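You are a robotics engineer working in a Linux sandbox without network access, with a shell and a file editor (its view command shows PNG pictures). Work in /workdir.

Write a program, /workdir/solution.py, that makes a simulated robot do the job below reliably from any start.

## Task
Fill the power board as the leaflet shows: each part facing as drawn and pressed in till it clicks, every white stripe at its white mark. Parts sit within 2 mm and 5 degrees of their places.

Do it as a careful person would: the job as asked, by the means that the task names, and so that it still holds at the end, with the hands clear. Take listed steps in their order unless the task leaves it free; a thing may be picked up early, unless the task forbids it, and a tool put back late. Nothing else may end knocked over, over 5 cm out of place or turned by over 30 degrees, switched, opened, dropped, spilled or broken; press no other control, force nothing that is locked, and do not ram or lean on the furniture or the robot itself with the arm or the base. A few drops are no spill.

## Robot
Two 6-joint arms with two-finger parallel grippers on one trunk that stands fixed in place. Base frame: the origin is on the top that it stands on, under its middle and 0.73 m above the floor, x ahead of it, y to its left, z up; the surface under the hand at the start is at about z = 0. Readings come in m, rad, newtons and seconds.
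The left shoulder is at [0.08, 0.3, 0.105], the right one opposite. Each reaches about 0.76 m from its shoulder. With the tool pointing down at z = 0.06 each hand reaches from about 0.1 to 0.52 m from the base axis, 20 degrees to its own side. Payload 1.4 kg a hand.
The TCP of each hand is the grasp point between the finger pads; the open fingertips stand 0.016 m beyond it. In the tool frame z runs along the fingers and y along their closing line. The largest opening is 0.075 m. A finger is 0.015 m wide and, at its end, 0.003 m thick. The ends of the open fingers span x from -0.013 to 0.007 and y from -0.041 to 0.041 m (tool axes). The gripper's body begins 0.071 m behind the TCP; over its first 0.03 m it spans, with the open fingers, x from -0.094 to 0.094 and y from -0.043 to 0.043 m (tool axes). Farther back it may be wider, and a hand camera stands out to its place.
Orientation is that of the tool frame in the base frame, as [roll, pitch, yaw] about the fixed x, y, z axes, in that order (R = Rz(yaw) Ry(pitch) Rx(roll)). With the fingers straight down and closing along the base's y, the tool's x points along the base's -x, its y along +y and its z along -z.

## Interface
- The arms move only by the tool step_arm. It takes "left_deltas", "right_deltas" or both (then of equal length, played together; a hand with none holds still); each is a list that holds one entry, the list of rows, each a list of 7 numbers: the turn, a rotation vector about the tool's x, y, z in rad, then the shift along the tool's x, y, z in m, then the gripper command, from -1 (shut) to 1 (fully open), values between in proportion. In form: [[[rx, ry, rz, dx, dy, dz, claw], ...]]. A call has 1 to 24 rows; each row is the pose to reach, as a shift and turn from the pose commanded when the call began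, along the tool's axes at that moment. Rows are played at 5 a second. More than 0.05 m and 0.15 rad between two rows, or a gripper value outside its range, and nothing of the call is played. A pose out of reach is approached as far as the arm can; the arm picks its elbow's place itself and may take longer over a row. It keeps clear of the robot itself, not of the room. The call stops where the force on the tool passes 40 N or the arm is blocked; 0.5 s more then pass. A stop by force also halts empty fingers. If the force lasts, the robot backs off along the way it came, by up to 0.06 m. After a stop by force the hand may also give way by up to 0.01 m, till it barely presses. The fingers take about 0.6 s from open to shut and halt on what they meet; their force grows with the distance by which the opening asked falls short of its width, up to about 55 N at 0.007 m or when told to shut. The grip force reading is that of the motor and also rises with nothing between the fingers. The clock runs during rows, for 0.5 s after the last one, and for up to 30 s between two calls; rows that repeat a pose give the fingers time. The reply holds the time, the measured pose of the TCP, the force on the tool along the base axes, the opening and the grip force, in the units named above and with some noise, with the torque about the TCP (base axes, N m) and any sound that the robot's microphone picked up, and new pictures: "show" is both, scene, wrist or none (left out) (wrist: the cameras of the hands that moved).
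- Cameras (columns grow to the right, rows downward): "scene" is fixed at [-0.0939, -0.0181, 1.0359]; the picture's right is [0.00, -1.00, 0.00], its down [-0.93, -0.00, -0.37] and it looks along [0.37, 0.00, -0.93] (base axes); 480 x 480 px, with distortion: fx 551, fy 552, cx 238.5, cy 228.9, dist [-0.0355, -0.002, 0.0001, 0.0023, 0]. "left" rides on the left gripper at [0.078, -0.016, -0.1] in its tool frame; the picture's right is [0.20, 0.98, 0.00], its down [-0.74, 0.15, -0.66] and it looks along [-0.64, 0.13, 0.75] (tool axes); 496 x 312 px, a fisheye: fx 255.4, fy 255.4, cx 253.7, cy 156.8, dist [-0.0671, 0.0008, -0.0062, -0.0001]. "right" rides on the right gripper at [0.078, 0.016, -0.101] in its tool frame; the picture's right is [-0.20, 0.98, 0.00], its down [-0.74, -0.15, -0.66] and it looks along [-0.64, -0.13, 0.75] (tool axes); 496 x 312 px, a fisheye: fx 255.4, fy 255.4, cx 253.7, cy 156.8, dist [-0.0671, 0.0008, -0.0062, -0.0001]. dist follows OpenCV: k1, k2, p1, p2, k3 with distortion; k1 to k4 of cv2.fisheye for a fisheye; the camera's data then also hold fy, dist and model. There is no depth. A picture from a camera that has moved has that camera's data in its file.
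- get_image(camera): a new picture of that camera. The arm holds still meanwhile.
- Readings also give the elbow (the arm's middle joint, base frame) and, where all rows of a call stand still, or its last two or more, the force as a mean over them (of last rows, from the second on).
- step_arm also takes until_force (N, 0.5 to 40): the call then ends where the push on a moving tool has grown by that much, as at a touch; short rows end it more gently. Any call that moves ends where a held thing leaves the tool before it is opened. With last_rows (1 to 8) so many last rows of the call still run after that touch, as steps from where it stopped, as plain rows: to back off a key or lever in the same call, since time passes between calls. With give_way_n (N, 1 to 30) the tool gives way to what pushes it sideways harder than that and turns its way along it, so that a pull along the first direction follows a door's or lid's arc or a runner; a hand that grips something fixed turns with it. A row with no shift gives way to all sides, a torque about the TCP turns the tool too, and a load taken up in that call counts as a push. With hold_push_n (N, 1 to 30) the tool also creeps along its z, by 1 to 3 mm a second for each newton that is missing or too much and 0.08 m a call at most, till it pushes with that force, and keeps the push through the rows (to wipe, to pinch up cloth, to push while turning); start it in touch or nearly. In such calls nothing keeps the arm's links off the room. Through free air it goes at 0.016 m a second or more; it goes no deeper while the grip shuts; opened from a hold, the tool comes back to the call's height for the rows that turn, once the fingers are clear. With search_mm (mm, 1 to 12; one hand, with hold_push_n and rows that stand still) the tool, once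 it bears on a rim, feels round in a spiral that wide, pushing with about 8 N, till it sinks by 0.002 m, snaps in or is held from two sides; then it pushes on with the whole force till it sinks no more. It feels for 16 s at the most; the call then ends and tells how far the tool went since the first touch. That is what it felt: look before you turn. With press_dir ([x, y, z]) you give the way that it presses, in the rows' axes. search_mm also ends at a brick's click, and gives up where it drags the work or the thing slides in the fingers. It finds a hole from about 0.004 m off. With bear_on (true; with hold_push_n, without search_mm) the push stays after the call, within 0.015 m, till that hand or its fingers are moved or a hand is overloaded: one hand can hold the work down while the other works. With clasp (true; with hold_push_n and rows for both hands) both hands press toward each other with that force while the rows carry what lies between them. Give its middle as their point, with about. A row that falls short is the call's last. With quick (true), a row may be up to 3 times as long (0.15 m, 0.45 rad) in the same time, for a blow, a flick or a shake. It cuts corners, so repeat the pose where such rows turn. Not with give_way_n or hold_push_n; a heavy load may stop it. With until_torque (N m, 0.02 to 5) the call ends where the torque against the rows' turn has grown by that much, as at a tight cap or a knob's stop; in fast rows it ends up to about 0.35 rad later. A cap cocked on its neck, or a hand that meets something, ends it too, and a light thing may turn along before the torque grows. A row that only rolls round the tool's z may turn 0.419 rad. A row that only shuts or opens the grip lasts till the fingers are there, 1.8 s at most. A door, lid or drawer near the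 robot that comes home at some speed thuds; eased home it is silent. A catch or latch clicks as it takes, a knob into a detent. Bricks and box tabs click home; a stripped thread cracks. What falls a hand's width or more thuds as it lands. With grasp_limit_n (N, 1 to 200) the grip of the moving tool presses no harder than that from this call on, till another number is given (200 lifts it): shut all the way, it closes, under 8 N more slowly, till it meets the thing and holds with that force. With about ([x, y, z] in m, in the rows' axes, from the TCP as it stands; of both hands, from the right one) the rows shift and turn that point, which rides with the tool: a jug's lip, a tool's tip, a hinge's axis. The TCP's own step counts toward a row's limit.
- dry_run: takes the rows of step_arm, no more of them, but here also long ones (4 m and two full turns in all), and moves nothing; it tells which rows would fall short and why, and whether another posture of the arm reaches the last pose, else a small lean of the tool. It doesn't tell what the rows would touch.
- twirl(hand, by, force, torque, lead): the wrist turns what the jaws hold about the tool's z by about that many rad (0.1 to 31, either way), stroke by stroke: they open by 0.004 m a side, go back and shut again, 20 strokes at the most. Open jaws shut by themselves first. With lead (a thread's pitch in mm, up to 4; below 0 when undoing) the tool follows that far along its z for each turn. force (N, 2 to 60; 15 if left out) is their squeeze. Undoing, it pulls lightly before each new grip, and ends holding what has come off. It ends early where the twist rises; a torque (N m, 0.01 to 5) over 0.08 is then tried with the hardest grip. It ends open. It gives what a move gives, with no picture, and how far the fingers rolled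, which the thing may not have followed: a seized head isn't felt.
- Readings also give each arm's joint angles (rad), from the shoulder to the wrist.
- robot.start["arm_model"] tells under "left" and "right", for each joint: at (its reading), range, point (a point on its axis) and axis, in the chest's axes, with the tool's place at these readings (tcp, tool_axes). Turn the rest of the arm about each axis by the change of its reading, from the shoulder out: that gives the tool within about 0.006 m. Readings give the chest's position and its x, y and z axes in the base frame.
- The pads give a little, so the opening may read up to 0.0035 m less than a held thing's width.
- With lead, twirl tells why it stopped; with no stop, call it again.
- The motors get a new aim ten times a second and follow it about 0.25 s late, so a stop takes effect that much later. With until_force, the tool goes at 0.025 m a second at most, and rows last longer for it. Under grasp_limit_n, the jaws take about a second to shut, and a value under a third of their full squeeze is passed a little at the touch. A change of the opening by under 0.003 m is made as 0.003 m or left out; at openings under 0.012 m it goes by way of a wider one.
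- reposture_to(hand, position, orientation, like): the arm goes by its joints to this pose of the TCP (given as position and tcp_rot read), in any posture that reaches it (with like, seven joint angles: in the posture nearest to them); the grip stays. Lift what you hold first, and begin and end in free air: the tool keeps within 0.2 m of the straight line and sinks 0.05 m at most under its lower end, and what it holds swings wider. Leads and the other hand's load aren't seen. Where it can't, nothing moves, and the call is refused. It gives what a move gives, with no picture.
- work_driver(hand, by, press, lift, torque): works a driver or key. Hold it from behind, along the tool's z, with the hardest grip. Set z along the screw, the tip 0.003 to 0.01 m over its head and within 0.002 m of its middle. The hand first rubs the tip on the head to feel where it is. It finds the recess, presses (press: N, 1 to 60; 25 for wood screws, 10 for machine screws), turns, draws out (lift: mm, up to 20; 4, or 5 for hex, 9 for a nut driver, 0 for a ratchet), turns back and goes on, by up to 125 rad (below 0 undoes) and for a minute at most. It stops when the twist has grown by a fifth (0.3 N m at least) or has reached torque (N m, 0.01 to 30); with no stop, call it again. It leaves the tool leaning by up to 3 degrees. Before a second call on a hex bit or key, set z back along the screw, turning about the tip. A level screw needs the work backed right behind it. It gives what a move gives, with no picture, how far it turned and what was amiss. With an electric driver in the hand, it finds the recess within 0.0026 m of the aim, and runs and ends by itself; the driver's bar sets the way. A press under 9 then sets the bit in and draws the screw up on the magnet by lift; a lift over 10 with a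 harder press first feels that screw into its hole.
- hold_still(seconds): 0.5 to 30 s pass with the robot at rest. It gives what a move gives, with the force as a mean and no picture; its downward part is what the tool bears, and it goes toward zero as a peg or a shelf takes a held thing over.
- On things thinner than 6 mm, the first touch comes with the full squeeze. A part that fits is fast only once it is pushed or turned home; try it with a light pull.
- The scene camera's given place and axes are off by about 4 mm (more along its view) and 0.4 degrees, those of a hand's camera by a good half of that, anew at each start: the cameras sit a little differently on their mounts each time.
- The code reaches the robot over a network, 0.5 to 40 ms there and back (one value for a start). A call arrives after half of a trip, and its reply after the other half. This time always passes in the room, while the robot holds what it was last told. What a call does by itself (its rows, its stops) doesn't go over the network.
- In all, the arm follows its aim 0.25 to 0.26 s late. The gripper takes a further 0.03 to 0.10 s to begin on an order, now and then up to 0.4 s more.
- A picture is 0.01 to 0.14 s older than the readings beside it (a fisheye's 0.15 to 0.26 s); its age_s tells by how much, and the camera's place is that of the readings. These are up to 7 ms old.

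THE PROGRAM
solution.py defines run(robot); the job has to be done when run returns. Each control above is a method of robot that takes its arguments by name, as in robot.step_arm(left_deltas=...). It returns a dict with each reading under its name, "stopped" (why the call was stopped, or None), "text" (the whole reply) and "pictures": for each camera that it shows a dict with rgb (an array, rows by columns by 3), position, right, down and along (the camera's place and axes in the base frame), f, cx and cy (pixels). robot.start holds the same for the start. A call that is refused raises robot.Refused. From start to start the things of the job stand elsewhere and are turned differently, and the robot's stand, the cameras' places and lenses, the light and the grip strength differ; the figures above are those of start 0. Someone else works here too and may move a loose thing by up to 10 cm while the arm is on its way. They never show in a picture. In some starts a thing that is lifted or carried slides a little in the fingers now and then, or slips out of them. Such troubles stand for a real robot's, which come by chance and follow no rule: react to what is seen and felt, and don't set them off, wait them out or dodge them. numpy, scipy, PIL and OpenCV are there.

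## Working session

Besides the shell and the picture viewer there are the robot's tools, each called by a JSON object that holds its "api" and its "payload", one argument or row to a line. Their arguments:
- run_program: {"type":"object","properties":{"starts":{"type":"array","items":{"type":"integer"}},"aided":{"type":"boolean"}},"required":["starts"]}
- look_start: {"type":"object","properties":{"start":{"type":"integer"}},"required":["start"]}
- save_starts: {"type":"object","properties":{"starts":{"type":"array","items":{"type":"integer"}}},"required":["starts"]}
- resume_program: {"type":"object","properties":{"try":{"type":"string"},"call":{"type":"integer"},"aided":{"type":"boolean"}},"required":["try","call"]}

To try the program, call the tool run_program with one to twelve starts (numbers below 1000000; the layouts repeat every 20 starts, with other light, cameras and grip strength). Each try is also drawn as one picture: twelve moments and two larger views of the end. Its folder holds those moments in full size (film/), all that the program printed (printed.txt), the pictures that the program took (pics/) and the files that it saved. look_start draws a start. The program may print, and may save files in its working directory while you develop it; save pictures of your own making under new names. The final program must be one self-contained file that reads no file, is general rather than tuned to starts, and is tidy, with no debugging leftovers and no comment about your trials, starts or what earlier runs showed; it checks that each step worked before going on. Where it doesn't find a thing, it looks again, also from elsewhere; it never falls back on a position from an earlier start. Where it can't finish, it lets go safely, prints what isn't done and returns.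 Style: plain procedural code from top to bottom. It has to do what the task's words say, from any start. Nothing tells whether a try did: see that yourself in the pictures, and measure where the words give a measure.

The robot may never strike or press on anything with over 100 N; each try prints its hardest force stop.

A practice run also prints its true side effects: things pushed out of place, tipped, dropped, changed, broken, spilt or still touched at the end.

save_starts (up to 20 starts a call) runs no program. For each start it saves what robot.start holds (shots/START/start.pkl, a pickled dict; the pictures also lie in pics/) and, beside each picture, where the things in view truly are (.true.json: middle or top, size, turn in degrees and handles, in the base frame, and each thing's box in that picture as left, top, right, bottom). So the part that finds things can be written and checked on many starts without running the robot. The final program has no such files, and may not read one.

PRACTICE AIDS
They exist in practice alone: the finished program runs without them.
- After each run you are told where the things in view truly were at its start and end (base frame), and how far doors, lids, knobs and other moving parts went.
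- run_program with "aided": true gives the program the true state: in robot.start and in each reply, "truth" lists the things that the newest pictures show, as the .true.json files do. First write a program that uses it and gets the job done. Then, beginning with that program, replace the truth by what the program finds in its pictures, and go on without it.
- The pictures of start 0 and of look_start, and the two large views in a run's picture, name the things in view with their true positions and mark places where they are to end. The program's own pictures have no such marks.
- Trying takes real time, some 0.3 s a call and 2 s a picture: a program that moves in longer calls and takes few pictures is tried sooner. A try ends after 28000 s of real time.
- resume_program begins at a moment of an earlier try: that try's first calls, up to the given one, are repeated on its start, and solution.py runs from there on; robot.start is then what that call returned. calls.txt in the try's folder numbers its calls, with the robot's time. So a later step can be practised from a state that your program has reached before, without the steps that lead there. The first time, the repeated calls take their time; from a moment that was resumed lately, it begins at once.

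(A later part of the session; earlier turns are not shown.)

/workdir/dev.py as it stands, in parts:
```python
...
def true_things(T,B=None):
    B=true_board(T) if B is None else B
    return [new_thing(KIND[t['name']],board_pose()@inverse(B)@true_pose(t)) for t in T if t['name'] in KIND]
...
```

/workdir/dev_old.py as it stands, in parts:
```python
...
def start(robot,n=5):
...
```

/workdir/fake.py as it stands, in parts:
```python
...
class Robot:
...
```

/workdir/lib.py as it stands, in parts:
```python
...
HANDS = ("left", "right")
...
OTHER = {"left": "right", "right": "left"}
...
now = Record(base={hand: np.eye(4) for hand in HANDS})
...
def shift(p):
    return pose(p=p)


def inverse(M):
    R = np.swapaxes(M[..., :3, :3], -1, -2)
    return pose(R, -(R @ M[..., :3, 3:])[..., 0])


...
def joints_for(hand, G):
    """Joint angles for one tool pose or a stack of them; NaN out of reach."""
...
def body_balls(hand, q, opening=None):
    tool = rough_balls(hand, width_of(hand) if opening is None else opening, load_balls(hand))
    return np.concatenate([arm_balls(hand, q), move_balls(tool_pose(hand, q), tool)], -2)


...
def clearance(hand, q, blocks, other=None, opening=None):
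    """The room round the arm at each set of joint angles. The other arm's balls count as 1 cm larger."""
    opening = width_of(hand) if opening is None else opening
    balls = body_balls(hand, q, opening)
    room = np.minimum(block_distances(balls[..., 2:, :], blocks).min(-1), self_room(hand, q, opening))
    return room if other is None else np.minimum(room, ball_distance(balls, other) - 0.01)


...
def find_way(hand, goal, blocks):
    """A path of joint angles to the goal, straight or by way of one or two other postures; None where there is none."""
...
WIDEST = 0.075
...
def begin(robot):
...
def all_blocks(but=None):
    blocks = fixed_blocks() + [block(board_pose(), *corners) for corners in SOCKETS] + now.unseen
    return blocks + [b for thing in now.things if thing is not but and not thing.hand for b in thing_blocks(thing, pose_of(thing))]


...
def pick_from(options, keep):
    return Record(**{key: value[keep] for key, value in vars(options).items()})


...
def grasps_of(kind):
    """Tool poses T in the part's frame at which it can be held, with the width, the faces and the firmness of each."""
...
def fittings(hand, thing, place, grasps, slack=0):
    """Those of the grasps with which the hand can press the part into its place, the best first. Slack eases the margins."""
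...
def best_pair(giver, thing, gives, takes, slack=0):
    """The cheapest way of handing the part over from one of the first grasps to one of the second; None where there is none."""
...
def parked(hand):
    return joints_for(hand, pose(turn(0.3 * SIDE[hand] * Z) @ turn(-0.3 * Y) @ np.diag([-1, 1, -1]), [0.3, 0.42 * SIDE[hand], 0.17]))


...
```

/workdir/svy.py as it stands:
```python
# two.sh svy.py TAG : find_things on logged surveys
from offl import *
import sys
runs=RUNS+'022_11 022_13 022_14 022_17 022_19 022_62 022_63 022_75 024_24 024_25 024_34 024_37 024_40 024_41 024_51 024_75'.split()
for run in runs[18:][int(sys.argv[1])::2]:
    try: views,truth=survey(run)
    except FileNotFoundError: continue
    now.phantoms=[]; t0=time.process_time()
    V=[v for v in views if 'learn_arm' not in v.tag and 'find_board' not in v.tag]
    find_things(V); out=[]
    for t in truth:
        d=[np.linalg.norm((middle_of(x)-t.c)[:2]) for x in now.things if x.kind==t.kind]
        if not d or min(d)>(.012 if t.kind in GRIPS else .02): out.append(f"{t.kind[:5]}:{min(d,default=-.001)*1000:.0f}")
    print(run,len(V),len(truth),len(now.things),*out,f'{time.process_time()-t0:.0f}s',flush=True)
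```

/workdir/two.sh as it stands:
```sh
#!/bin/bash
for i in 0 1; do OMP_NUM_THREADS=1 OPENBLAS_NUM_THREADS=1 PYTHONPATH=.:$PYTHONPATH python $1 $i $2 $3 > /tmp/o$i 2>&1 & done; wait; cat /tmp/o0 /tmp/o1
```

```bash
cd /workdir
t(){ awk "/^FILL $2 /{f=1} /^FILL $(($2+1)) /{f=0} f" runs/026_start$1/trace.txt | grep -e 'fit#' -e '=>' -e landed -e way -e pressed -e watch | cut -c1-150; }; echo 88-1; t 88 1 | head -40; echo 92-7; t 92 7
```

```text
88-1
 way left 129 None
 way right 62 None
  fit#9 relay s0.77 t[-0.9,1.1,1.2] d[0.4,0.9,-0.6]  true[0,-1,-1]y-109t90
  fit#10 fuse s0.94 t[-0.6,-0.2,0.1] d[0.2,0.1,-0.4]  true[0,0,-1]y11t0
  fit#11 fuse s0.91 t[-0.7,-0.1,0.3] d[-0.0,-0.1,-0.3]  true[0,0,0]y11t0
  fit#12 fuse s0.54 t[1.9,0.0,0.2] d[0.3,0.2,-0.3]  true[0,2,1]y11t3
=> Pl
 way left 1 None
=> Dl?
=> E0.9 [189,301,6] [0.]
  fit#13 examine
 way left 136 None
 way right 9 None
  fit#14 fuse s0.87 t[-0.6,-0.0,-1.5] d[1.8,-0.2,-0.2]  true[-1,-2,-1]y-100t15
  fit#15 fuse s0.88 t[0.0,-0.0,-0.3] d[-0.3,0.6,0.1]  true[-1,-2,-1]y-100t15
  fit#16 fuse s0.68 t[0.2,0.0,0.1] d[0.2,0.3,-0.5]  true[0,-2,0]y-99t10
=> Pl
 way left 1 None
=> Dl?
=> E0.9 [188,307,6] [0.]
  fit#17 examine
 way left 115 None
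 way right 4 None
  fit#18 fuse s0.93 t[0.4,0.2,1.1] d[-0.1,-1.4,-0.1]  true[0,-1,-1]y100t10
  fit#19 fuse s1.01 t[0.1,0.2,0.1] d[0.7,-0.5,0.1]  true[0,0,-1]y100t10
  fit#20 fuse s0.81 t[-0.7,0.0,0.0] d[-0.1,-0.1,0.2]  true[0,1,0]y100t4
=> Pl
 way left 1 None
=> Dl?
=> E0.9 [181,337,7] [0.]
  fit#21 examine
 way left 172 15.0 direct w38 hold1.8
 way right 0 None
  fit#22 fuse s0.83 t[-0.2,-0.2,-1.7] d[0.2,-0.7,-0.9]  true[0,-1,-1]y113t47
  fit#23 fuse s0.88 t[-0.2,-0.1,0.4] d[0.6,0.1,-0.5]  true[0,-1,-1]y113t47
  fit#24 fuse s0.87 t[-1.4,0.5,2.5] d[0.6,0.3,-1.3]  true[0,-2,1]y113t47
=> Pl
 way left 1 1.0 direct w37 hold5.0
  fit#25 fuse s0.92 t[-1.7,-0.2,2.3] d[-0.0,0.0,0.1]  true[-1,0,0]y88t57
 watch True [-107,-134,134] angle 31.8 cpu1.5
92-7
=> E1.3 [574,-367,6] [  0.  -11.8 -10.  -11.8]
  fit#84 examine
 way left 0 None
 way right 24 7.9 over w40 hold4.5 take w54 hold6.5
  fit#85 contr s1.08 t[-0.2,0.7,-0.7] d[-0.7,-0.2,1.0] [0.0,-12.0,-12.0,-12.0] true[0,-1,-1]y26t90
  fit#86 contr s0.85 t[0.0,0.0,0.0] d[-0.9,-0.7,-0.4] [0.0,-12.0,-12.0,-12.0] true[1,0,-1]y26t90
  fit#87 contr s0.60 t[-1.0,-0.5,-12.6] d[-2.4,-0.4,-6.9] [0.0,-12.0,-12.0,-12.0] true[1,0,4]y26t90
=> Pr
 way right 1 6.8 over w39 hold5.0 take w54 hold6.5
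  fit#88 contr s0.74 t[-0.3,-0.6,-4.4] d[2.1,-0.3,0.3] [0.0,-12.0,-9.8,-12.0] true[-7,0,-1]y125t65
  fit#89 contr s0.35 t[-0.1,1.4,1.2] d[-9.6,-0.0,-0.8] [0.0,-12.0,-9.33,-12.0] true[3,0,0]y125t65
  fit#90 contr s0.26 t[-0.4,-0.0,0.2] d[-10.1,-0.2,-4.2]  true[3,1,4]y125t65
  fit#91 contr s0.46 t[1.5,-5.6,2.1] d[3.3,1.9,-0.3] [0.0,-12.0,-8.78,-12.0] true[0,1,-1]y125t65
=> Hr
 way left 1 1.8 direct w51 hold5.0
  fit#92 contr s0.16 t[0.4,1.8,0.6] d[-5.2,0.1,1.9] [0.0,-9.82,-6.22,-12.0] true[4,-1,-2]y-74t7
=> Il?
 way left 1 4.8 direct w50 hold5.0
  fit#93 contr s0.10 t[0.3,2.2,0.7] d[0.5,-0.9,-0.3] [0.0,-7.98,-3.43,-12.0] true[4,-1,-1]y-73t6
 watch True [48,-77,180] angle 30.3 cpu0.8
  fit#94 contr s0.10 t[0.4,-8.9,0.9] d[3.2,-0.6,-5.5] [0.0,-10.47,-1.71,-12.0] true[1,-1,4]y-73t2
=> Il?
 way left 1 13.0 twice w50 hold5.0 take w12 hold7.5
  fit#95 contr s0.22 t[-179.7,-0.4,-3.3] d[-2.2,1.0,0.4] [0.0,-12.0,-0.54,-12.0] true[3,3,1]y-28t78
  fit#96 contr s0.21 t[-178.0,5.6,-4.2] d[0.5,0.7,-1.2] [0.0,-11.96,-3.2,-12.0] true[2,3,3]y-28t78
  fit#97 contr s0.23 t[1.1,-2.0,1.4] d[3.9,2.8,-0.9]  true[-1,1,3]y-28t78
  fit#98 contr s1.02 t[-7.2,-0.5,7.7] d[-3.3,-0.3,5.2] [0.0,-12.0,-7.88,-12.0] true[3,3,-1]y-60t75
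=> Hl
 way right 1 9.2 over w10 hold5.0 take w54 hold5.2
  fit#99 contr s0.76 t[-0.4,-0.9,7.6] d[-4.6,2.7,-3.9] [0.0,-12.0,-12.0,-12.0] true[4,-1,4]y-111t73
  fit#100 contr s0.64 t[-1.7,0.0,-5.1] d[5.1,-1.6,1.6] [0.0,-12.0,-12.0,-10.43] true[-1,1,2]y-111t73
=> Hr?
 way right 1 8.4 over w10 hold5.0 take w54 hold6.5
  fit#101 contr s0.91 t[14.8,0.7,4.5] d[2.9,1.7,2.5] [0.0,-12.0,-12.0,-12.0] true[2,-5,-2]y-11t86
  fit#102 contr s0.93 t[-0.3,-1.6,-4.5] d[-0.7,0.3,-1.7] [0.0,-12.0,-12.0,-12.0] true[2,-5,-1]y-11t86
=> Hr?
=> Dr?
=> E1.2 [167,-243,5] [  0.  -11.8 -10.  -11.8]
  fit#103 examine
 way left 28 7.6 over w54 hold4.3 take w12 hold5.7
 way right 103 8.6 over w40 hold5.7 take w54 hold7.5
  fit#104 contr s1.06 t[0.2,-1.1,0.6] d[1.2,-0.5,0.3] [0.0,-12.0,-12.0,-12.0] true[-1,1,0]y127t90
  fit#105 contr s1.12 t[-0.2,0.1,-0.2] d[-1.0,0.1,0.1] [0.0,-12.0,-12.0,-12.0] true[0,1,0]y127t90
  fit#106 contr s1.02 t[0.2,0.3,-0.9] d[-0.0,-0.3,0.7] [0.0,-12.0,-12.0,-12.0] true[-1,0,-1]y128t92
=> Pl
 way left 1 7.6 over w53 hold5.0 take w12 hold5.7
=> Hl!
 way left 1 21.9 over w53 hold5.0 take w12 hold6.6
=> Hl!
 way left 1 12.9 twice w53 hold5.0 take w12 hold5.7
  fit#107 contr s0.97 t[0.1,-0.4,-0.9] d[-0.6,-1.0,0.9] [0.0,-12.0,-12.0,-12.0] true[-1,2,-2]y152t117
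  fit#108 contr s0.66 t[0.0,0.5,-0.3] d[-0.7,1.5,-2.6] [0.0,-12.0,-12.0,-12.0] true[0,0,1]y152t117
  fit#109 contr s0.57 t[-0.1,0.3,-0.0] d[-0.6,1.4,-2.1]  true[0,0,0]y152t117
  fit#110 contr s0.69 t[-0.7,-0.6,0.6] d[-1.5,-0.2,0.5] [0.0,-12.0,-12.0,-12.0] true[0,0,0]y152t116
=> Hl
 way right 1 7.1 over w10 hold5.0 take w54 hold6.5
  fit#111 contr s0.50 t[0.8,-0.4,1.3] d[-0.0,-0.6,-0.3] [0.0,-11.38,-12.0,-12.0] true[0,0,0]y52t82
  fit#112 contr s0.87 t[-0.2,-0.4,-1.5] d[-0.7,0.6,-1.3] [0.0,-12.0,-12.0,-12.0] true[1,0,1]y52t82
  fit#113 contr s0.97 t[-0.3,-0.2,-1.6] d[1.6,1.4,-0.8]  true[-1,-1,1]y52t82
  fit#114 contr s0.84 t[-0.7,0.9,-0.0] d[1.2,-0.0,1.2] [0.0,-12.0,-12.0,-12.0] true[-2,0,1]y52t82
=> Hr
=> Dl?
=> E1.5(1/180) [178,127,6] [  0. -12. -10. -12.]
  fit#115 examine
 way left 56 6.4 over w32 hold4.2 take w12 hold5.7
 way right 22 8.6 over w32 hold4.2 take w12 hold5.3
  fit#116 contr s1.45 t[-0.5,1.0,0.3] d[0.2,0.2,0.3] [0.0,-12.0,-12.0,-12.0] true[0,0,0]y112t90
  fit#117 contr s1.34 t[0.1,0.1,-0.1] d[0.6,-0.2,-0.0] [0.0,-12.0,-12.0,-12.0] true[0,0,0]y112t90
  fit#118 contr s1.14 t[-0.1,0.1,0.0] d[0.6,0.5,0.4] [0.0,-12.0,-12.0,-12.0] true[-1,0,0]y112t90
=> Pl
 way left 1 6.5 over w31 hold5.0 take w12 hold5.7
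  fit#119 contr s0.97 t[-0.3,-1.6,0.5] d[-0.0,0.5,-0.0] [0.0,-12.0,-12.0,-12.0] true[0,0,-1]y138t46
  fit#120 contr s0.91 t[-0.2,-0.1,0.2] d[0.6,-0.1,-1.9] [0.0,-12.0,-9.32,-12.0] true[-1,0,1]y138t46
  fit#121 contr s0.98 t[0.5,0.2,0.1] d[1.4,0.1,-1.3]  true[-1,0,1]y138t46
  fit#122 contr s0.65 t[1.0,0.3,0.2] d[-0.3,1.9,-0.8] [0.0,-12.0,-11.84,-12.0] true[-1,-2,3]y137t46
=> Hl
 way right 1 1.3 direct w10 hold5.0
  fit#123 contr s0.75 t[-1.4,-0.3,0.4] d[-0.1,1.0,0.4] [0.0,-12.0,-12.0,-12.0] true[1,1,1]y-90t1
 watch True [-167,69,151] angle 53.2 cpu1.0
  fit#124 contr s0.77 t[0.0,-0.3,0.1] d[0.2,0.9,1.7] [0.0,-12.0,-12.0,-12.0] true[0,0,-1]y-90t1
  fit#125 contr s0.72 t[-0.9,-0.4,0.9] d[0.5,-0.3,2.2]  true[-1,0,-3]y-90t1
 landed [0.5,-0.8,4.7,14.8] tilt [-23,11]
=> Ir1
```

```bash
cd /workdir; python fv.py 026_92 87-96; awk "/^FILL 7 /{f=1} /^FILL 8 /{f=0} f" runs/026_start92/trace.txt | awk '/=> Pl/{n++} n==1' | head -30 | cut -c1-220
```

```text
=> Pl
 way left 1 7.6 over w53 hold5.0 take w12 hold5.7
HAND_OVER left control card 889.6
    891.2 grip/hand_over   r p[300.1,-423.9,171.8] e[2,10,-10,-10,-9,0] f[-0.7,0.3,-1.1] w25.3
    895.5 follow/travel   l p[265.0,46.8,194.5] e[-5,-25,16,8,13,15] f[2.8,-1.2,1.4] w52.6
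=> Hl!
 way left 1 21.9 over w53 hold5.0 take w12 hold6.6
HAND_OVER left control card 895.5
    898.1 grip/hand_over   r p[300.1,-424.4,172.0] e[3,9,-9,-10,-8,1] f[-1.5,0.5,-0.9] w25.3
    900.2 follow/travel   l p[297.1,5.5,124.5] e[8,9,-12,-14,17,14] f[-3.1,3.5,-1.2] w52.6
=> Hl!
 way left 1 12.9 twice w53 hold5.0 take w12 hold5.7
HAND_OVER left control card 900.2
    903.1 grip/hand_over   r p[300.2,-424.5,172.0] e[3,10,-9,-9,-8,1] f[-0.6,0.7,-0.5] w25.3
    908.0 follow/travel   l p[205.0,-34.0,123.4] e[-2,-18,14,-23,-8,-3] f[1.4,-3.2,-1.4] w52.6
    912.6 follow/travel   r p[186.4,-70.1,164.5] e[4,-13,16,13,11,-10] f[1.4,2.3,2.0] w25.3
  view#160 left m0 hold_look/hand_over
  fit#107 contr s0.97 t[0.1,-0.4,-0.9] d[-0.6,-1.0,0.9] [0.0,-12.0,-12.0,-12.0] true[-1,2,-2]y152t117
  view#161 right m0 hand_over/bring_on
  fit#108 contr s0.66 t[0.0,0.5,-0.3] d[-0.7,1.5,-2.6] [0.0,-12.0,-12.0,-12.0] true[0,0,1]y152t117
    915.0 follow/glide   r p[190.0,-57.8,143.1] e[-3,7,14,-17,-5,-7] f[-1.9,0.0,1.9] w25.3
  settle [-0.1,0.3,0.1][0.3,0.5,-0.3] -> [-0.1,0.3,0.1][0.3,0.5,-0.3]
  view#162 right m0 hand_over/bring_on
  fit#109 contr s0.57 t[-0.1,0.3,-0.0] d[-0.6,1.4,-2.1]  true[0,0,0]y152t117
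    917.2 follow/glide   r p[198.6,-48.5,125.2] e[2,8,12,-13,-1,-2] f[-0.4,-0.2,1.8] w25.3
    918.3 follow/settle   r p[197.5,-47.6,123.6] e[6,2,12,-11,-2,12] f[1.1,0.7,2.7] w25.3
    919.5 follow/settle   r p[194.5,-47.4,125.0] e[0,-10,11,19,-13,3] f[0.7,2.6,2.1] w25.3
    920.6 follow/settle   r p[194.3,-48.3,124.8] e[-5,-5,9,17,-7,-10] f[-0.7,3.0,1.7] w25.3
    921.7 follow/settle   r p[197.0,-48.0,125.1] e[-4,9,5,-10,12,-5] f[-0.6,-0.4,2.9] w25.3
  settle [-0.1,-0.1,-0.1][-2.1,-0.6,-0.4] -> [-0.4,-0.2,0.0][-0.6,0.0,-0.2]
```

View /workdir/v/a.png

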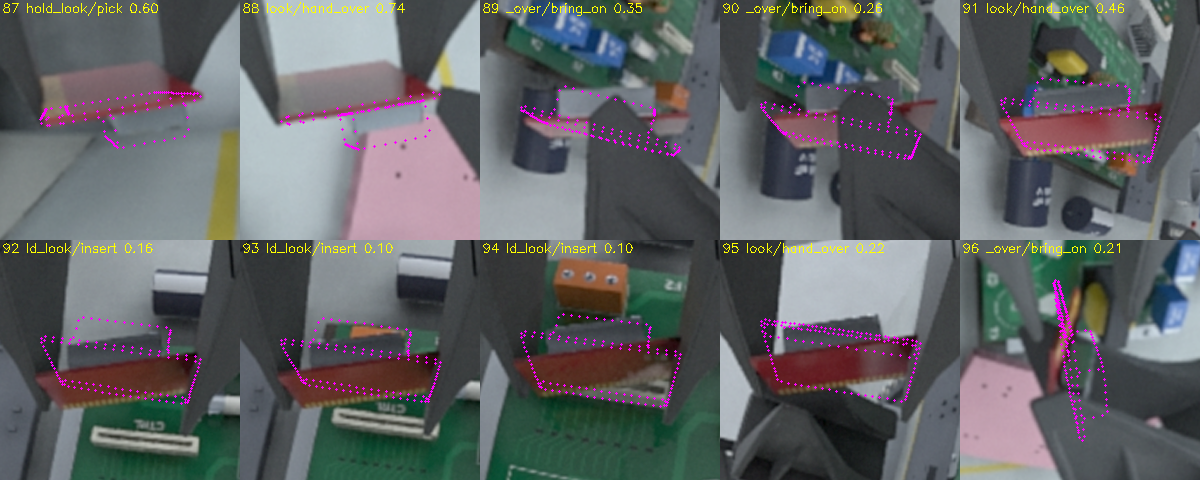

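```bash
cd /workdir; sed -n 126,161p src/25_room.py; for s in 94 86 90; do grep -B12 -e '=> H[lr]!' runs/026_start$s/trace.txt | awk '/HAND_OVER/{s=""} {s=s"\n"$0} /=> H.!/{print s; s=""}' | cut -c1-170; done
```

```text
def find_way(hand, goal, blocks):
    """A path of joint angles to the goal, straight or by way of one or two other postures; None where there is none."""
    start, other = true_joints(hand), body_balls(OTHER[hand], true_joints(OTHER[hand]))
    ends = [(q, clearance(hand, q, blocks, other)) for q in (start, goal)]
    if way_is_free(hand, [start, goal], blocks, other, ends):
        return [goal]
    count = 500
    scatter = now.chance.normal(size=(count, 1, 6)) * now.chance.uniform(0.05, 0.6, (count, 1, 1)) * [0.7, 1, 1, 1, 0.7, 0.7]
    shares = np.sort(now.chance.uniform(-0.3, 1.3, (count, 2, 1)).clip(0, 1), 1)
    vias = start + shares * (goal - start) + scatter
    vias = vias[within_limits(vias).all(1)]
    vias = vias[(clearance(hand, vias, blocks, other) > 0.02).all(1)]
    lengths = [sum(np.linalg.norm(b - a) for a, b in zip([start, *via], [*via, goal])) for via in vias]
    return next(([*via, goal] for via in vias[np.argsort(lengths)] if way_is_free(hand, [start, *via, goal], blocks, other, ends)), None)


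def depth_image(view, balls, blocks):
    """For each pixel, how far away the nearest of the balls and blocks is; zero outside the lens's circle."""
    height, width = view.rgb.shape[:2]
    lines = rays(view.lens, np.stack(np.meshgrid(np.arange(0.5, width, 2), np.arange(0.5, height, 2)), -1)).reshape(-1, 3)
    depth = np.where(lines[:, 2] > 0.5, 9, 0).astype(np.float32)
    for into, half in blocks:
        M = into @ view.camera
        pace = np.float32(M[:3, :3] @ lines.T + 1e-9)
        a, b = np.float32(-half - M[:3, 3])[:, None] / pace, np.float32(half - M[:3, 3])[:, None] / pace
        enter, leave = np.minimum(a, b).max(0), np.maximum(a, b).min(0)
        depth = np.where((enter < leave) & (enter > 0), np.minimum(depth, enter), depth)
    depth = cv2.resize(depth.reshape(height // 2, width // 2), (width, height), interpolation=cv2.INTER_NEAREST)
    nearest, middles = np.full_like(depth, 9), carry(inverse(view.camera), balls[:, :3])
    ranges = np.linalg.norm(middles, axis=1)
    for k in np.argsort(-ranges):
        if ranges[k] > 2 * balls[k, 3] + 0.02 and middles[k, 2] > 0.35 * ranges[k]:
            radius = view.lens["f"] * np.arcsin(balls[k, 3] / ranges[k]) * (1.1 + 0.15 * (1 - middles[k, 2] / ranges[k])) + 2.5
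            cv2.circle(nearest, np.round(project(view.lens, middles[k])).astype(int), int(radius), float(ranges[k]), -1)
    return np.minimum(depth, nearest)

    721.7 follow/travel  ['stops so far: 1'] r p[254.5,-129.3,134.4] e[5,-10,11,-46,-24,-9] f[1.4,-0.6,0.7] w41.7
    726.5 follow/travel  ['stops so far: 1'] l p[265.9,-62.3,126.7] e[3,21,11,-29,-10,-9] f[-0.5,0.3,2.7] w43.9
    727.7 hold_look/hand_over  ['stops so far: 1'] r p[254.3,-129.1,134.0] e[5,-10,10,-44,-23,-8] f[2.0,-0.1,2.5] w41.7
  view#126 right m6 hold_look/hand_over
  fit#67 trans s0.49 t[0.5,0.6,0.5] d[0.1,-0.0,0.1] [0.0,-5.63,-12.0,-12.0] true[0,-1,-2]y176t93
  view#127 left m2 hand_over/bring_on
  fit#68 trans s0.99 t[0.7,-2.8,-0.1] d[-0.7,-1.4,-1.8] [0.0,-5.37,-12.0,-12.0] true[0,0,0]y176t93
    730.3 follow/glide  ['stops so far: 1'] l p[267.3,-82.8,105.8] e[15,12,-20,24,5,15] f[-1.8,7.5,3.6] w44.1
    732.0 follow/glide  ['stops so far: 1'] l p[269.7,-39.2,85.9] e[-12,-23,11,13,-16,-9] f[1.0,-2.5,-3.8] w43.9
    733.2 hold_look/hand_over  ['stops so far: 1'] r p[254.1,-130.4,131.2] e[8,-10,3,-44,-24,-5] f[1.4,-1.1,0.4] w41.7
  view#128 right m8 hold_look/hand_over
  fit#69 trans s0.56 t[0.6,-0.6,0.4] d[0.3,0.2,-0.1] [0.0,-4.26,-12.0,-12.0] true[-1,-2,-2]y176t93
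=> Hr!

HAND_OVER left capacitor 1127.6
    1129.9 grip/hand_over   r p[297.4,-419.5,169.0] e[-3,-8,2,11,4,4] f[1.6,-0.8,0.8] w48.7
    1133.1 follow/travel   l p[220.9,-105.3,130.1] e[3,-23,10,-13,-17,9] f[2.1,-3.7,1.9] w33.6
=> Hl!

  view#169 right m0 hand_over/bring_on
  fit#115 recti s0.39 t[-1.6,-1.0,1.2] d[-1.4,-0.6,-3.0]  true[7,9,2]y-147t87
    935.4 follow/glide   r p[268.9,-59.2,125.8] e[5,-17,14,0,11,-1] f[4.2,-1.1,-0.2] w64.0
    936.5 follow/settle   r p[267.0,-59.6,123.2] e[3,-16,12,16,7,0] f[1.7,-0.1,-0.6] w64.0
    937.6 follow/settle   r p[266.9,-59.5,123.4] e[3,-16,12,-14,7,0] f[2.4,-0.2,0.3] w64.0
    938.8 follow/settle   r p[267.2,-59.5,123.6] e[3,-16,12,-12,7,0] f[2.9,-0.3,-0.8] w64.0
  settle [-0.1,0.3,0.4][1.6,1.1,-0.1] -> [-0.0,-0.1,-0.4][-0.7,-0.4,-0.2]
    940.7 grip/close_on   r p[266.4,-61.7,123.3] e[11,-14,10,-21,19,0] f[1.1,-4.9,0.9] w9.2
    942.2 grip/close_on   r p[267.9,-59.3,125.5] e[3,-12,9,3,7,-5] f[3.3,0.4,-1.2] w64.5
    944.8 follow/glide   r p[270.1,-103.4,129.9] e[-9,7,-20,37,-20,-31] f[-3.8,2.3,-1.0] w64.5
  view#170 left m0 hold_look/hand_over
  fit#116 recti s0.35 t[5.1,-1.5,-0.5] d[2.9,-1.8,0.7] [0.0,-11.0,-9.72,-12.0] true[2,10,0]y-148t87
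=> Hl!
```

```bash
cd /workdir; t(){ awk "/^FILL $2 /{f=1} /^FILL $(($2+1)) /{f=0} f" runs/026_start$1/trace.txt | grep -e 'fit#' -e '=>' -e landed -e way -e pressed -e watch -e ' aim' | cut -c1-130; }; echo 88-2; t 88 2 | awk '/=> Hr/{f=1} f' | grep -v 'fit#.*  true' ; echo 90-8; t 90 8 | awk '/=> Hr/{f=1} f' | head -24;  echo 90-9; t 90 9 | awk '/=> Hr/{f=1} f' | head -10
```

```text
88-2
=> Hr
 way left 1 0.1 direct w15 hold5.0
  fit#38 relay s0.96 t[0.8,0.2,-0.5] d[-0.4,1.2,1.3] [0.0,-12.0,-12.0,-12.0] true[1,0,0]y-90t2
 watch True [-13,-220,154] angle 88.9 cpu1.1
  fit#39 relay s0.84 t[0.0,-0.1,-0.7] d[-0.7,1.0,1.5] [0.0,-12.0,-12.0,-12.0] true[0,-1,-1]y-89t3
 aim [-0.0,-0.0,0.0,-0.0]
 landed [-0.1,-0.1,5.9,4.2] tilt [22,17]
 pressed [-0.2,0.0,5.9,9.5] tilt [27,23]
 aim [-0.0,0.4,1.0,1.0]
 landed [0.2,-0.4,6.0,-11.8] tilt [-5,4]
 pressed [0.1,0.0,6.2,-12.1] tilt [4,7]
 aim [-0.1,0.5,1.1,2.4]
 landed [-0.9,1.8,6.6,-3.1] tilt [-1,10]
 pressed [-1.2,2.4,4.1,-6.4] tilt [12,15]
 aim [-0.0,0.4,1.1,2.2]
 landed [-1.3,1.7,2.7,-5.3] tilt [2,26]
 pressed [-1.3,2.6,1.7,-3.1] tilt [22,23]
 aim [0.3,0.5,-0.4,2.3]
 landed [-1.2,1.5,2.1,-13.7] tilt [-12,27]
 pressed [-1.4,2.5,1.9,-8.4] tilt [7,25]
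 aim [0.2,0.4,0.6,5.4]
 landed [-1.0,1.8,6.6,-1.6] tilt [3,12]
 pressed [-1.3,2.5,4.8,-6.8] tilt [25,18]
 aim [0.0,0.3,1.0,2.6]
 landed [-1.3,1.7,2.6,-1.2] tilt [3,25]
 pressed [-1.3,2.5,1.6,-5.8] tilt [22,22]
 aim [0.2,0.6,0.9,1.6]
 landed [-1.4,1.8,2.3,-4.5] tilt [4,26]
 pressed [-1.4,2.5,1.8,-3.3] tilt [22,24]
=> Il!8
 way left 1 7.7 direct w15 hold5.0
  fit#56 relay s0.96 t[-2.2,0.3,0.2] d[-0.1,-2.5,-2.2] [0.0,-12.0,-12.0,-12.0] true[0,1,0]y-90t5
 watch True [-102,-135,144] angle 76.5 cpu1.0
  fit#57 relay s0.96 t[0.9,-0.6,1.3] d[-0.3,1.7,2.0] [0.0,-12.0,-12.0,-12.0] true[0,-1,-1]y-90t2
 aim [0.0,-0.0,-0.0,-0.0]
 landed [-2.3,1.6,5.9,5.3] tilt [6,8]
 pressed [-2.3,1.6,5.8,4.7] tilt [8,7]
 aim [-0.1,0.3,0.9,1.0]
 landed [0.1,1.4,6.5,4.1] tilt [20,18]
 pressed [0.2,1.0,4.7,13.9] tilt [9,21]
=> Il2
90-8
=> Hr
 way left 1 1.8 direct w19 hold5.0
  fit#111 recti s0.74 t[-7.3,0.6,0.3] d[-0.4,-0.5,0.3] [0.0,-12.0,-9.63,-12.0] true[1,0,-1]y-89t1
 watch True [-84,-80,181] angle 72.8 cpu0.8
  fit#112 recti s0.68 t[1.5,1.0,0.4] d[-0.2,-0.5,-2.7] [0.0,-12.0,-9.02,-12.0] true[0,1,1]y-89t1
 aim [0.0,-0.0,0.0,-0.5]
=> Il!1
 way left 1 13.4 twice w19 hold5.0 take w50 hold5.5
  fit#113 recti s0.38 t[0.6,1.1,0.3] d[2.8,-3.6,0.4] [0.0,-12.0,-9.28,-12.0] true[5,8,-1]y-148t87
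  fit#114 recti s0.43 t[1.8,1.2,-0.9] d[-2.1,1.5,-0.9] [0.0,-12.0,-12.0,-12.0] true[7,7,0]y-147t87
  fit#115 recti s0.39 t[-1.6,-1.0,1.2] d[-1.4,-0.6,-3.0]  true[7,9,2]y-147t87
  fit#116 recti s0.35 t[5.1,-1.5,-0.5] d[2.9,-1.8,0.7] [0.0,-11.0,-9.72,-12.0] true[2,10,0]y-148t87
=> Hl!
 way left 1 8.6 direct w19 hold5.0
  fit#117 recti s0.38 t[8.8,-0.1,-0.3] d[0.5,0.5,2.3] [0.0,-11.86,-9.21,-12.0] true[-1,4,6]y-88t19
=> Il?
=> Dl?
=> E1.0(0/179) [198,81,13] [  0. -12. -10. -12.]
  fit#118 examine
 way left 2595 7.3 over w50 hold5.1 take w50 hold5.8
 way right 1027 6.9 over w50 hold5.7 take w50 hold5.6
  fit#119 recti s0.93 t[-0.1,0.1,-0.4] d[1.1,0.2,1.4] [0.0,-12.0,-12.0,-12.0] true[-1,0,-1]y-58t90
  fit#120 recti s0.97 t[-0.1,-0.2,-0.1] d[-0.4,0.2,0.1] [0.0,-12.0,-12.0,-12.0] true[0,0,-1]y-58t90
  fit#121 recti s0.83 t[-0.1,-0.0,-0.1] d[-0.1,-0.2,-0.7] [0.0,-12.0,-12.0,-12.0] true[-1,-2,-1]y-58t90
90-9
=> Hr
 way left 1 0.2 direct w34 hold5.0
  fit#140 capac s0.92 t[0.1,0.2,-0.2] d[-0.2,0.3,-0.1] [-7.0,-7.0] true[1,-1,-1]y-91t0
 watch True [-248,40,153] angle 60.3 cpu0.9
  fit#141 capac s0.85 t[-0.2,0.2,0.1] d[-0.3,-0.2,0.2] [-7.0,-7.0] true[0,-1,-1]y-91t1
 aim [0.0,-0.0,0.0,-0.4]
=> Il!1
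 way left 1 8.2 direct w34 hold5.0
  fit#142 capac s0.91 t[0.3,0.2,-0.2] d[-0.1,0.5,-0.2] [-7.0,-7.0] true[0,-1,-1]y-91t0
 watch True [-222,32,183] angle 54.2 cpu1.1
```

```bash
cd /workdir; grep -B8 -e '=> Il!1' runs/026_start90/trace.txt | cut -c1-260; awk "/^FILL 2 /{f=1} /^FILL 3 /{f=0} f" runs/026_start88/trace.txt | awk '/ aim/{n++} n>=3&&n<=5' | grep -v -e view | cut -c1-150; python fv.py 026_88 42-45 46 026_90 111-115
```

```text
    911.5 follow/travel   r p[304.4,-115.6,140.5] e[8,5,16,-10,17,-9] f[0.8,-0.1,1.9] w59.9
 watch True [-84,-80,181] angle 72.8 cpu0.8
  view#165 left m5 hold_look/insert
  view#166 right m33 hold_look/insert
  fit#112 recti s0.68 t[1.5,1.0,0.4] d[-0.2,-0.5,-2.7] [0.0,-12.0,-9.02,-12.0] true[0,1,1]y-89t1
 aim [0.0,-0.0,0.0,-0.5]
    915.4 peck/seek_and_press out of reach ['left hand out of reach,approached as far as the arm can: row 14 (row 14: the arm would meet the other arm; short by 0.006 m and 0.017 rad)'] l p[402.0,-64.2,71.1] e[0,0,0,0,0,0] f[-0.5,-0.8,2.9] w19.2
    917.1 follow/glide   l p[406.0,-60.6,112.9] e[2,-76,41,-19,3,3] f[-0.5,-1.0,-2.4] w19.2
=> Il!1
--
 watch True [-248,40,153] angle 60.3 cpu0.9
  view#200 left m5 hold_look/insert
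  view#201 right m5 hold_look/insert
  fit#141 capac s0.85 t[-0.2,0.2,0.1] d[-0.3,-0.2,0.2] [-7.0,-7.0] true[0,-1,-1]y-91t1
 aim [0.0,-0.0,0.0,-0.4]
    1138.8 peck/seek_and_press out of reach ['left hand out of reach,approached as far as the arm can: row 13 (row 13: the arm would meet the other arm; short by 0.006 m and 0.017 rad)'] l p[397.8,81.2,76.9] e[0,0,0,0,0,0] f[-4.5,4.7,-0.8] w33.8
    1140.3 follow/glide   l p[399.6,79.9,92.2] e[0,-3,-12,11,0,0] f[-4.4,3.4,-2.0] w33.8
    1142.0 follow/glide   l p[401.6,78.5,120.7] e[-8,-4,-3,3,-1,-12] f[-4.8,2.5,-2.3] w33.8
=> Il!1
 aim [-0.1,0.5,1.1,2.4]
    478.1 peck/seek_and_press   l p[297.9,90.5,52.5] e[-4,29,-9,-3,-9,-5] f[-4.2,3.0,2.9] w14.8
  fit#44 relay s0.91 t[-0.5,0.0,-0.3] d[0.1,-0.4,-0.2]  true[1,-1,-1]y-90t4
 landed [-0.9,1.8,6.6,-3.1] tilt [-1,10]
    480.2 push/press   l p[298.0,90.6,51.2] e[-1,37,27,-13,-17,-1] f[0.8,-1.4,8.7] w14.8
    481.6 push/press   l p[297.6,90.0,49.0] e[-1,54,40,-23,-28,2] f[-0.6,0.5,11.8] w14.8
  fit#45 relay s0.95 t[0.7,0.2,0.1] d[-0.2,0.4,0.2]  true[1,-1,-2]y-90t4
 pressed [-1.2,2.4,4.1,-6.4] tilt [12,15]
    483.6 push/press   l p[297.2,89.6,46.1] e[-1,74,49,-31,-43,3] f[-0.9,-0.3,17.9] w14.8
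    484.9 push/press   l p[295.7,90.1,44.7] e[-1,93,66,-53,-56,0] f[0.2,-1.7,24.2] w14.8
    486.3 push/press   l p[296.1,92.0,42.5] e[3,103,79,-63,-69,3] f[1.4,-2.1,28.0] w14.8
    487.6 push/press   l p[295.4,91.5,40.3] e[1,116,92,-74,-75,2] f[0.8,-1.4,32.5] w14.8
    488.9 push/press   l p[294.4,90.6,39.7] e[-1,135,102,-89,-88,-1] f[0.1,0.0,35.5] w14.8
    490.7 push/press   l p[298.4,90.4,47.9] e[3,13,11,-8,-6,0] f[1.5,-2.2,4.4] w14.8
    491.8 follow/glide   l p[297.7,90.9,48.2] e[2,-26,-26,21,-7,0] f[-0.2,1.8,-7.7] w14.8
 aim [-0.0,0.4,1.1,2.2]
    495.2 peck/seek_and_press   l p[297.9,90.5,49.0] e[-4,25,-19,9,-8,1] f[-4.2,3.4,0.5] w14.8
  fit#46 relay s0.92 t[-0.6,0.7,0.1] d[-0.1,-0.4,-0.2]  true[1,-1,-1]y-90t4
 landed [-1.3,1.7,2.7,-5.3] tilt [2,26]
    497.3 push/press   l p[297.5,89.7,47.7] e[-3,37,27,-10,-16,2] f[1.6,-1.8,11.3] w14.8
    498.6 push/press   l p[297.3,89.7,46.5] e[-1,56,41,-25,-30,1] f[-0.6,0.9,13.6] w14.8
  fit#47 relay s0.90 t[1.2,-0.1,0.3] d[-0.0,0.7,0.3]  true[1,-1,-2]y-90t4
 pressed [-1.3,2.6,1.7,-3.1] tilt [22,23]
    500.7 push/press   l p[296.7,89.1,45.9] e[-1,74,57,-39,-43,1] f[0.8,-1.4,21.2] w14.8
    502.0 push/press   l p[297.0,89.7,45.1] e[1,92,69,-52,-59,2] f[-0.2,-0.2,25.1] w14.8
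    503.4 push/press   l p[294.9,90.2,41.9] e[-1,102,76,-62,-67,0] f[0.8,-1.5,27.6] w14.8
    504.7 push/press   l p[295.0,90.7,40.4] e[1,118,92,-76,-80,1] f[2.2,-1.5,33.3] w14.8
    506.0 push/press   l p[295.3,91.3,39.7] e[2,135,101,-88,-91,2] f[1.0,-2.9,38.4] w14.8
    507.8 push/press   l p[297.6,89.8,47.7] e[0,14,10,-7,-7,0] f[-0.4,1.2,2.2] w14.8
    509.1 follow/glide   l p[297.0,90.6,48.5] e[0,-29,-37,37,-8,0] f[-1.3,1.8,-9.9] w14.8
 aim [0.3,0.5,-0.4,2.3]
    512.4 peck/seek_and_press   l p[297.8,90.3,48.3] e[-4,24,-14,5,-5,2] f[-2.9,3.4,0.2] w14.8
  fit#48 relay s0.89 t[-1.5,0.5,-0.7] d[0.1,-0.8,-0.3]  true[1,-1,-2]y-90t4
 landed [-1.2,1.5,2.1,-13.7] tilt [-12,27]
    514.4 push/press   l p[297.7,90.3,47.9] e[-1,38,30,-10,-15,1] f[-0.1,-0.1,10.0] w14.8
    515.8 push/press   l p[297.3,90.1,46.8] e[-1,57,41,-17,-29,0] f[1.5,-1.8,14.6] w14.8
  fit#49 relay s0.87 t[1.1,-0.2,0.4] d[-0.1,0.6,0.2]  true[1,-1,-1]y-90t4
 pressed [-1.4,2.5,1.9,-8.4] tilt [7,25]
    517.8 push/press   l p[296.7,89.3,46.0] e[-2,74,58,-31,-42,1] f[0.4,-0.8,19.6] w14.8
    519.2 push/press   l p[296.0,91.2,44.4] e[1,93,66,-43,-56,2] f[0.4,-1.3,24.1] w14.8
    520.5 push/press   l p[295.6,91.6,42.5] e[1,103,81,-51,-65,2] f[1.0,-1.7,28.7] w14.8
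    521.8 push/press   l p[294.9,91.3,40.5] e[0,116,93,-62,-75,0] f[1.3,-1.6,31.7] w14.8
    523.2 push/press   l p[294.3,90.6,39.7] e[-1,136,103,-74,-86,1] f[1.9,-1.3,35.9] w14.8
    524.9 push/press   l p[297.9,90.6,47.8] e[2,14,10,-4,-7,1] f[0.9,0.4,3.2] w14.8
    526.4 follow/glide   l p[297.6,90.0,55.1] e[1,-26,-9,12,-7,0] f[0.5,0.1,-1.7] w14.8
```

View /workdir/v/a.png

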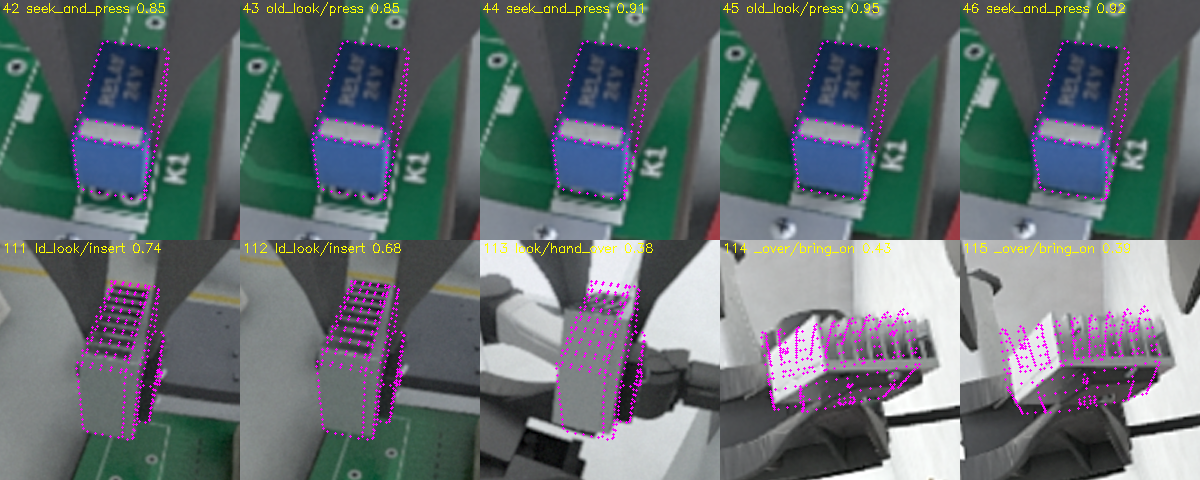

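```bash
cd /workdir; cat fake.py | head -50; cat /tmp/smoke.py; grep -n "def true_joints" -A6 src/*.py; grep -n "def read_joints" -A4 src/*.py
```

```text
from lib import *
import pickle,json,glob
class Robot:
    class Refused(Exception): pass
    def __init__(s,n):
        st=pickle.load(open(f'/workdir/shots/{n}/start.pkl','rb')); st['truth']=json.load(open(glob.glob(f'/workdir/shots/{n}/pics/*scene*.true.json')[0]))['things']
        s.start=st; s.n=0; s.r=dict(st); s.r['stopped']=None; s.r['text']='';s.r['t']=0.
        s.G={h:pose(Rotation.from_euler('xyz',st[h+'_tcp_rot']).as_matrix(),st[h+'_position']) for h in HANDS}
    def put(s,h,G):
        s.G[h]=G; q=joints_for(h,now.base[h]@G); s.r[h+'_joint angles']=[*q[:2],0,*q[2:]]; s.r[h+'_position']=G[:3,3]; s.r[h+'_tcp_rot']=Rotation.from_matrix(G[:3,:3]).as_euler('xyz')
    def step_arm(s,**k):
        for h in HANDS:
            if h+'_deltas' in k:
                rows=np.array(k[h+'_deltas'][0]); Ms=[np.eye(4)]+[nudge(r[:6]) for r in rows]
                d=np.array([gap(a,b) for a,b in zip(Ms,Ms[1:])]); n=np.c_[np.linalg.norm(d[:,:3],axis=1),np.linalg.norm(d[:,3:],axis=1)]
                f=3 if k.get('quick') else 1
                if not (n.max(0)<[.15*f,.05*f]).all(): raise s.Refused(str(n))
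                s.put(h,s.G[h]@Ms[-1]); s.r[h+'_width']=(rows[-1][6]+1)*.0375 if rows[-1][6]>-1 else s.shut(h)
        s.r['t']+=len(rows)*.2+.5
        import inspect
        s.r['text']='heard: snap' if any(f.function in('push',) for f in inspect.stack(0)) and (n:=setattr(s,'n',s.n+1) or s.n)%3==0 else ''
        return dict(s.r)
    def shut(s,h):
        import inspect
        for f in inspect.stack():
            L=f.frame.f_locals
            if f.function=='close_on' and h==L['hand']: return float(L['grasp'].width)
        return s.r[h+'_width']
    def reposture_to(s,hand,position,orientation):
        s.put(hand,pose(Rotation.from_euler('xyz',orientation).as_matrix(),position)); s.r['t']+=1; return dict(s.r)
    def hold_still(s,seconds): return dict(s.r)
    def get_image(s,camera):
        p=dict(s.start['pictures'][camera])
        if camera!='scene': p['rgb']=p['rgb']*0+100
        return dict(pictures={camera:p},truth=s.start['truth'])
if __name__=='__main__':
    import sys,os,time
    os.makedirs('/tmp/x_start'+sys.argv[1],exist_ok=True); os.chdir('/tmp/x_start'+sys.argv[1]); os.system('rm -f *.pkl'); import solution; import lib,dev; old=lib.refit; lib.refit=lambda v,t,s,f=False: (1,[old(v,t,s,False),pose_in(v[0],t)][1]); r=Robot(int(sys.argv[1])); t=time.time(); solution.run(r); print('sim',r.r['t'],'cpu',time.time()-t)
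import sys,os,time
sys.path.insert(0,'/workdir')
import fake
os.makedirs('/tmp/x_start'+sys.argv[1],exist_ok=True); os.chdir('/tmp/x_start'+sys.argv[1]); os.system('rm -f *.pkl'); import solution; import lib,dev
from dev import *
old=lib.refit; lib.refit=lambda v,t,s,f=False: (1,[old(v,t,s,False),pose_in(v[0],t)][1])
oldf=lib.find_things
def ff(views):
    oldf(views); now.things=true_things(r.start['truth'])
lib.find_things=ff
oldl=lib.locate
lib.locate=lambda v,k,s,e=None: (1,lib.pose_of(e)) if e and oldl(v,k,s,e) else oldl(v,k,s,e)
lib.learn_arm=lambda h:True
r=fake.Robot(int(sys.argv[1])%20); t=time.time(); solution.run(r); print('sim',r.r['t'],'cpu',time.time()-t)
src/20_calib.py:71:def true_joints(hand):
src/20_calib.py-72-    q = taut_joints(hand)
src/20_calib.py-73-    return q + joint_errors(hand, q)
src/20_calib.py-74-
src/20_calib.py-75-
src/20_calib.py-76-def true_tool(hand):
src/20_calib.py-77-    return tool_pose(hand, true_joints(hand))
src/20_calib.py:57:def read_joints(hand):
src/20_calib.py-58-    """The joint angles, refined by the tool's pose, which is read more finely."""
src/20_calib.py-59-    q = np.array(now.reading[hand + "_joint angles"])[[0, 1, 3, 4, 5, 6]]
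src/20_calib.py-60-    G, sharpness = tool_pose(hand, q), np.array([1, 1, 1, 6, 6, 6])
src/20_calib.py-61-    J = jacobian(hand, q, G) * sharpness[:, None]
```

```bash
cd /workdir; cat > /tmp/ho.py <<'EOF'
import sys,time
import fake,lib
from dev import *
r=fake.Robot(5); begin(r); Q={h:parked(h) for h in HANDS}; W={h:.03 for h in HANDS}
lib.true_joints=lambda h:Q[h]; lib.width_of=lambda h:W[h]
T=true_things(r.start['truth']); res=[]
for seed in range(int(sys.argv[1]),12,2):
  now.chance=np.random.default_rng(seed)
  for kind,place in (('control card',7),('capacitor',11),('transformer',6),('rectifier',8),('relay',3),('choke',5)):
    now.things=list(T); th=[t for t in T if t.kind==kind][0]; giver=HANDS[now.chance.integers(2)]; taker=OTHER[giver]
    g=grasps_of(kind); g=pick_from(g,np.flatnonzero(g.hold>.004)); g=pick_from(g,now.chance.integers(len(g.T),size=1))
    keep=th.pose; th.hand,th.pose=giver,inverse(g.T[0]); now.held={giver:th,taker:None}; W[giver]=g.width[0]
    w=lib.best_pair(giver,th,g,fittings(taker,th,place,grasps_of(kind)),1)
    if w:
        W[taker]=min(w.take.width+.014,WIDEST); Q[giver]=joints_for(giver,w.P@g.T[0]); Q[taker]=parked(taker); out=[]
        for back in (.045,.08):
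            goal=joints_for(taker,w.P@w.take.T@shift(-back*Z)); t=time.time()
            ok=[lib.find_way(taker,goal,all_blocks()) is not None for _ in range(3)] if np.isfinite(goal).all() else []
            out.append((sum(ok),round(float(lib.clearance(taker,goal,all_blocks(),lib.body_balls(giver,Q[giver])))*1000)))
        print(kind[:5],giver[0],out,flush=True)
    th.hand,th.pose=None,keep
EOF
./two.sh /tmp/ho.py | sort | awk '{printf "%s | ", $0; if(NR%4==0) print ""}'
```

```text
capac l [(3, 14), (3, 48)] | capac l [(3, 4), (3, 38)] | capac r [(3, -1), (3, -3)] | capac r [(3, 12), (3, 32)] | 
capac r [(3, 12), (3, 45)] | capac r [(3, 14), (3, 48)] | capac r [(3, 4), (3, 2)] | capac r [(3, 4), (3, 37)] | 
choke l [(3, 11), (3, 45)] | choke l [(3, 11), (3, 45)] | choke r [(3, 13), (3, 32)] | contr l [(3, -4), (3, 15)] | 
contr l [(3, 19), (3, 50)] | contr r [(3, 20), (3, 24)] | contr r [(3, 22), (3, 28)] | recti l [(3, 18), (3, 26)] | 
recti l [(3, 22), (3, 30)] | recti r [(3, 13), (3, 46)] | recti r [(3, 15), (3, 46)] | recti r [(3, 18), (3, 30)] | 
recti r [(3, 18), (3, 50)] | relay l [(3, 21), (3, 50)] | relay l [(3, 22), (3, 50)] | relay l [(3, 23), (3, 50)] | 
relay r [(3, 14), (3, 47)] | relay r [(3, 21), (3, 50)] | relay r [(3, 22), (3, 23)] | trans l [(3, 2), (3, 32)] | 
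trans l [(3, 2), (3, 34)] | trans l [(3, 2), (3, 34)] | trans l [(3, 20), (3, 50)] | trans r [(3, 0), (3, 23)] | 
trans r [(3, 15), (3, 38)] | trans r [(3, 15), (3, 48)] | trans r [(3, 4), (3, 36)] | trans r [(3, 9), (3, 20)] | 
```

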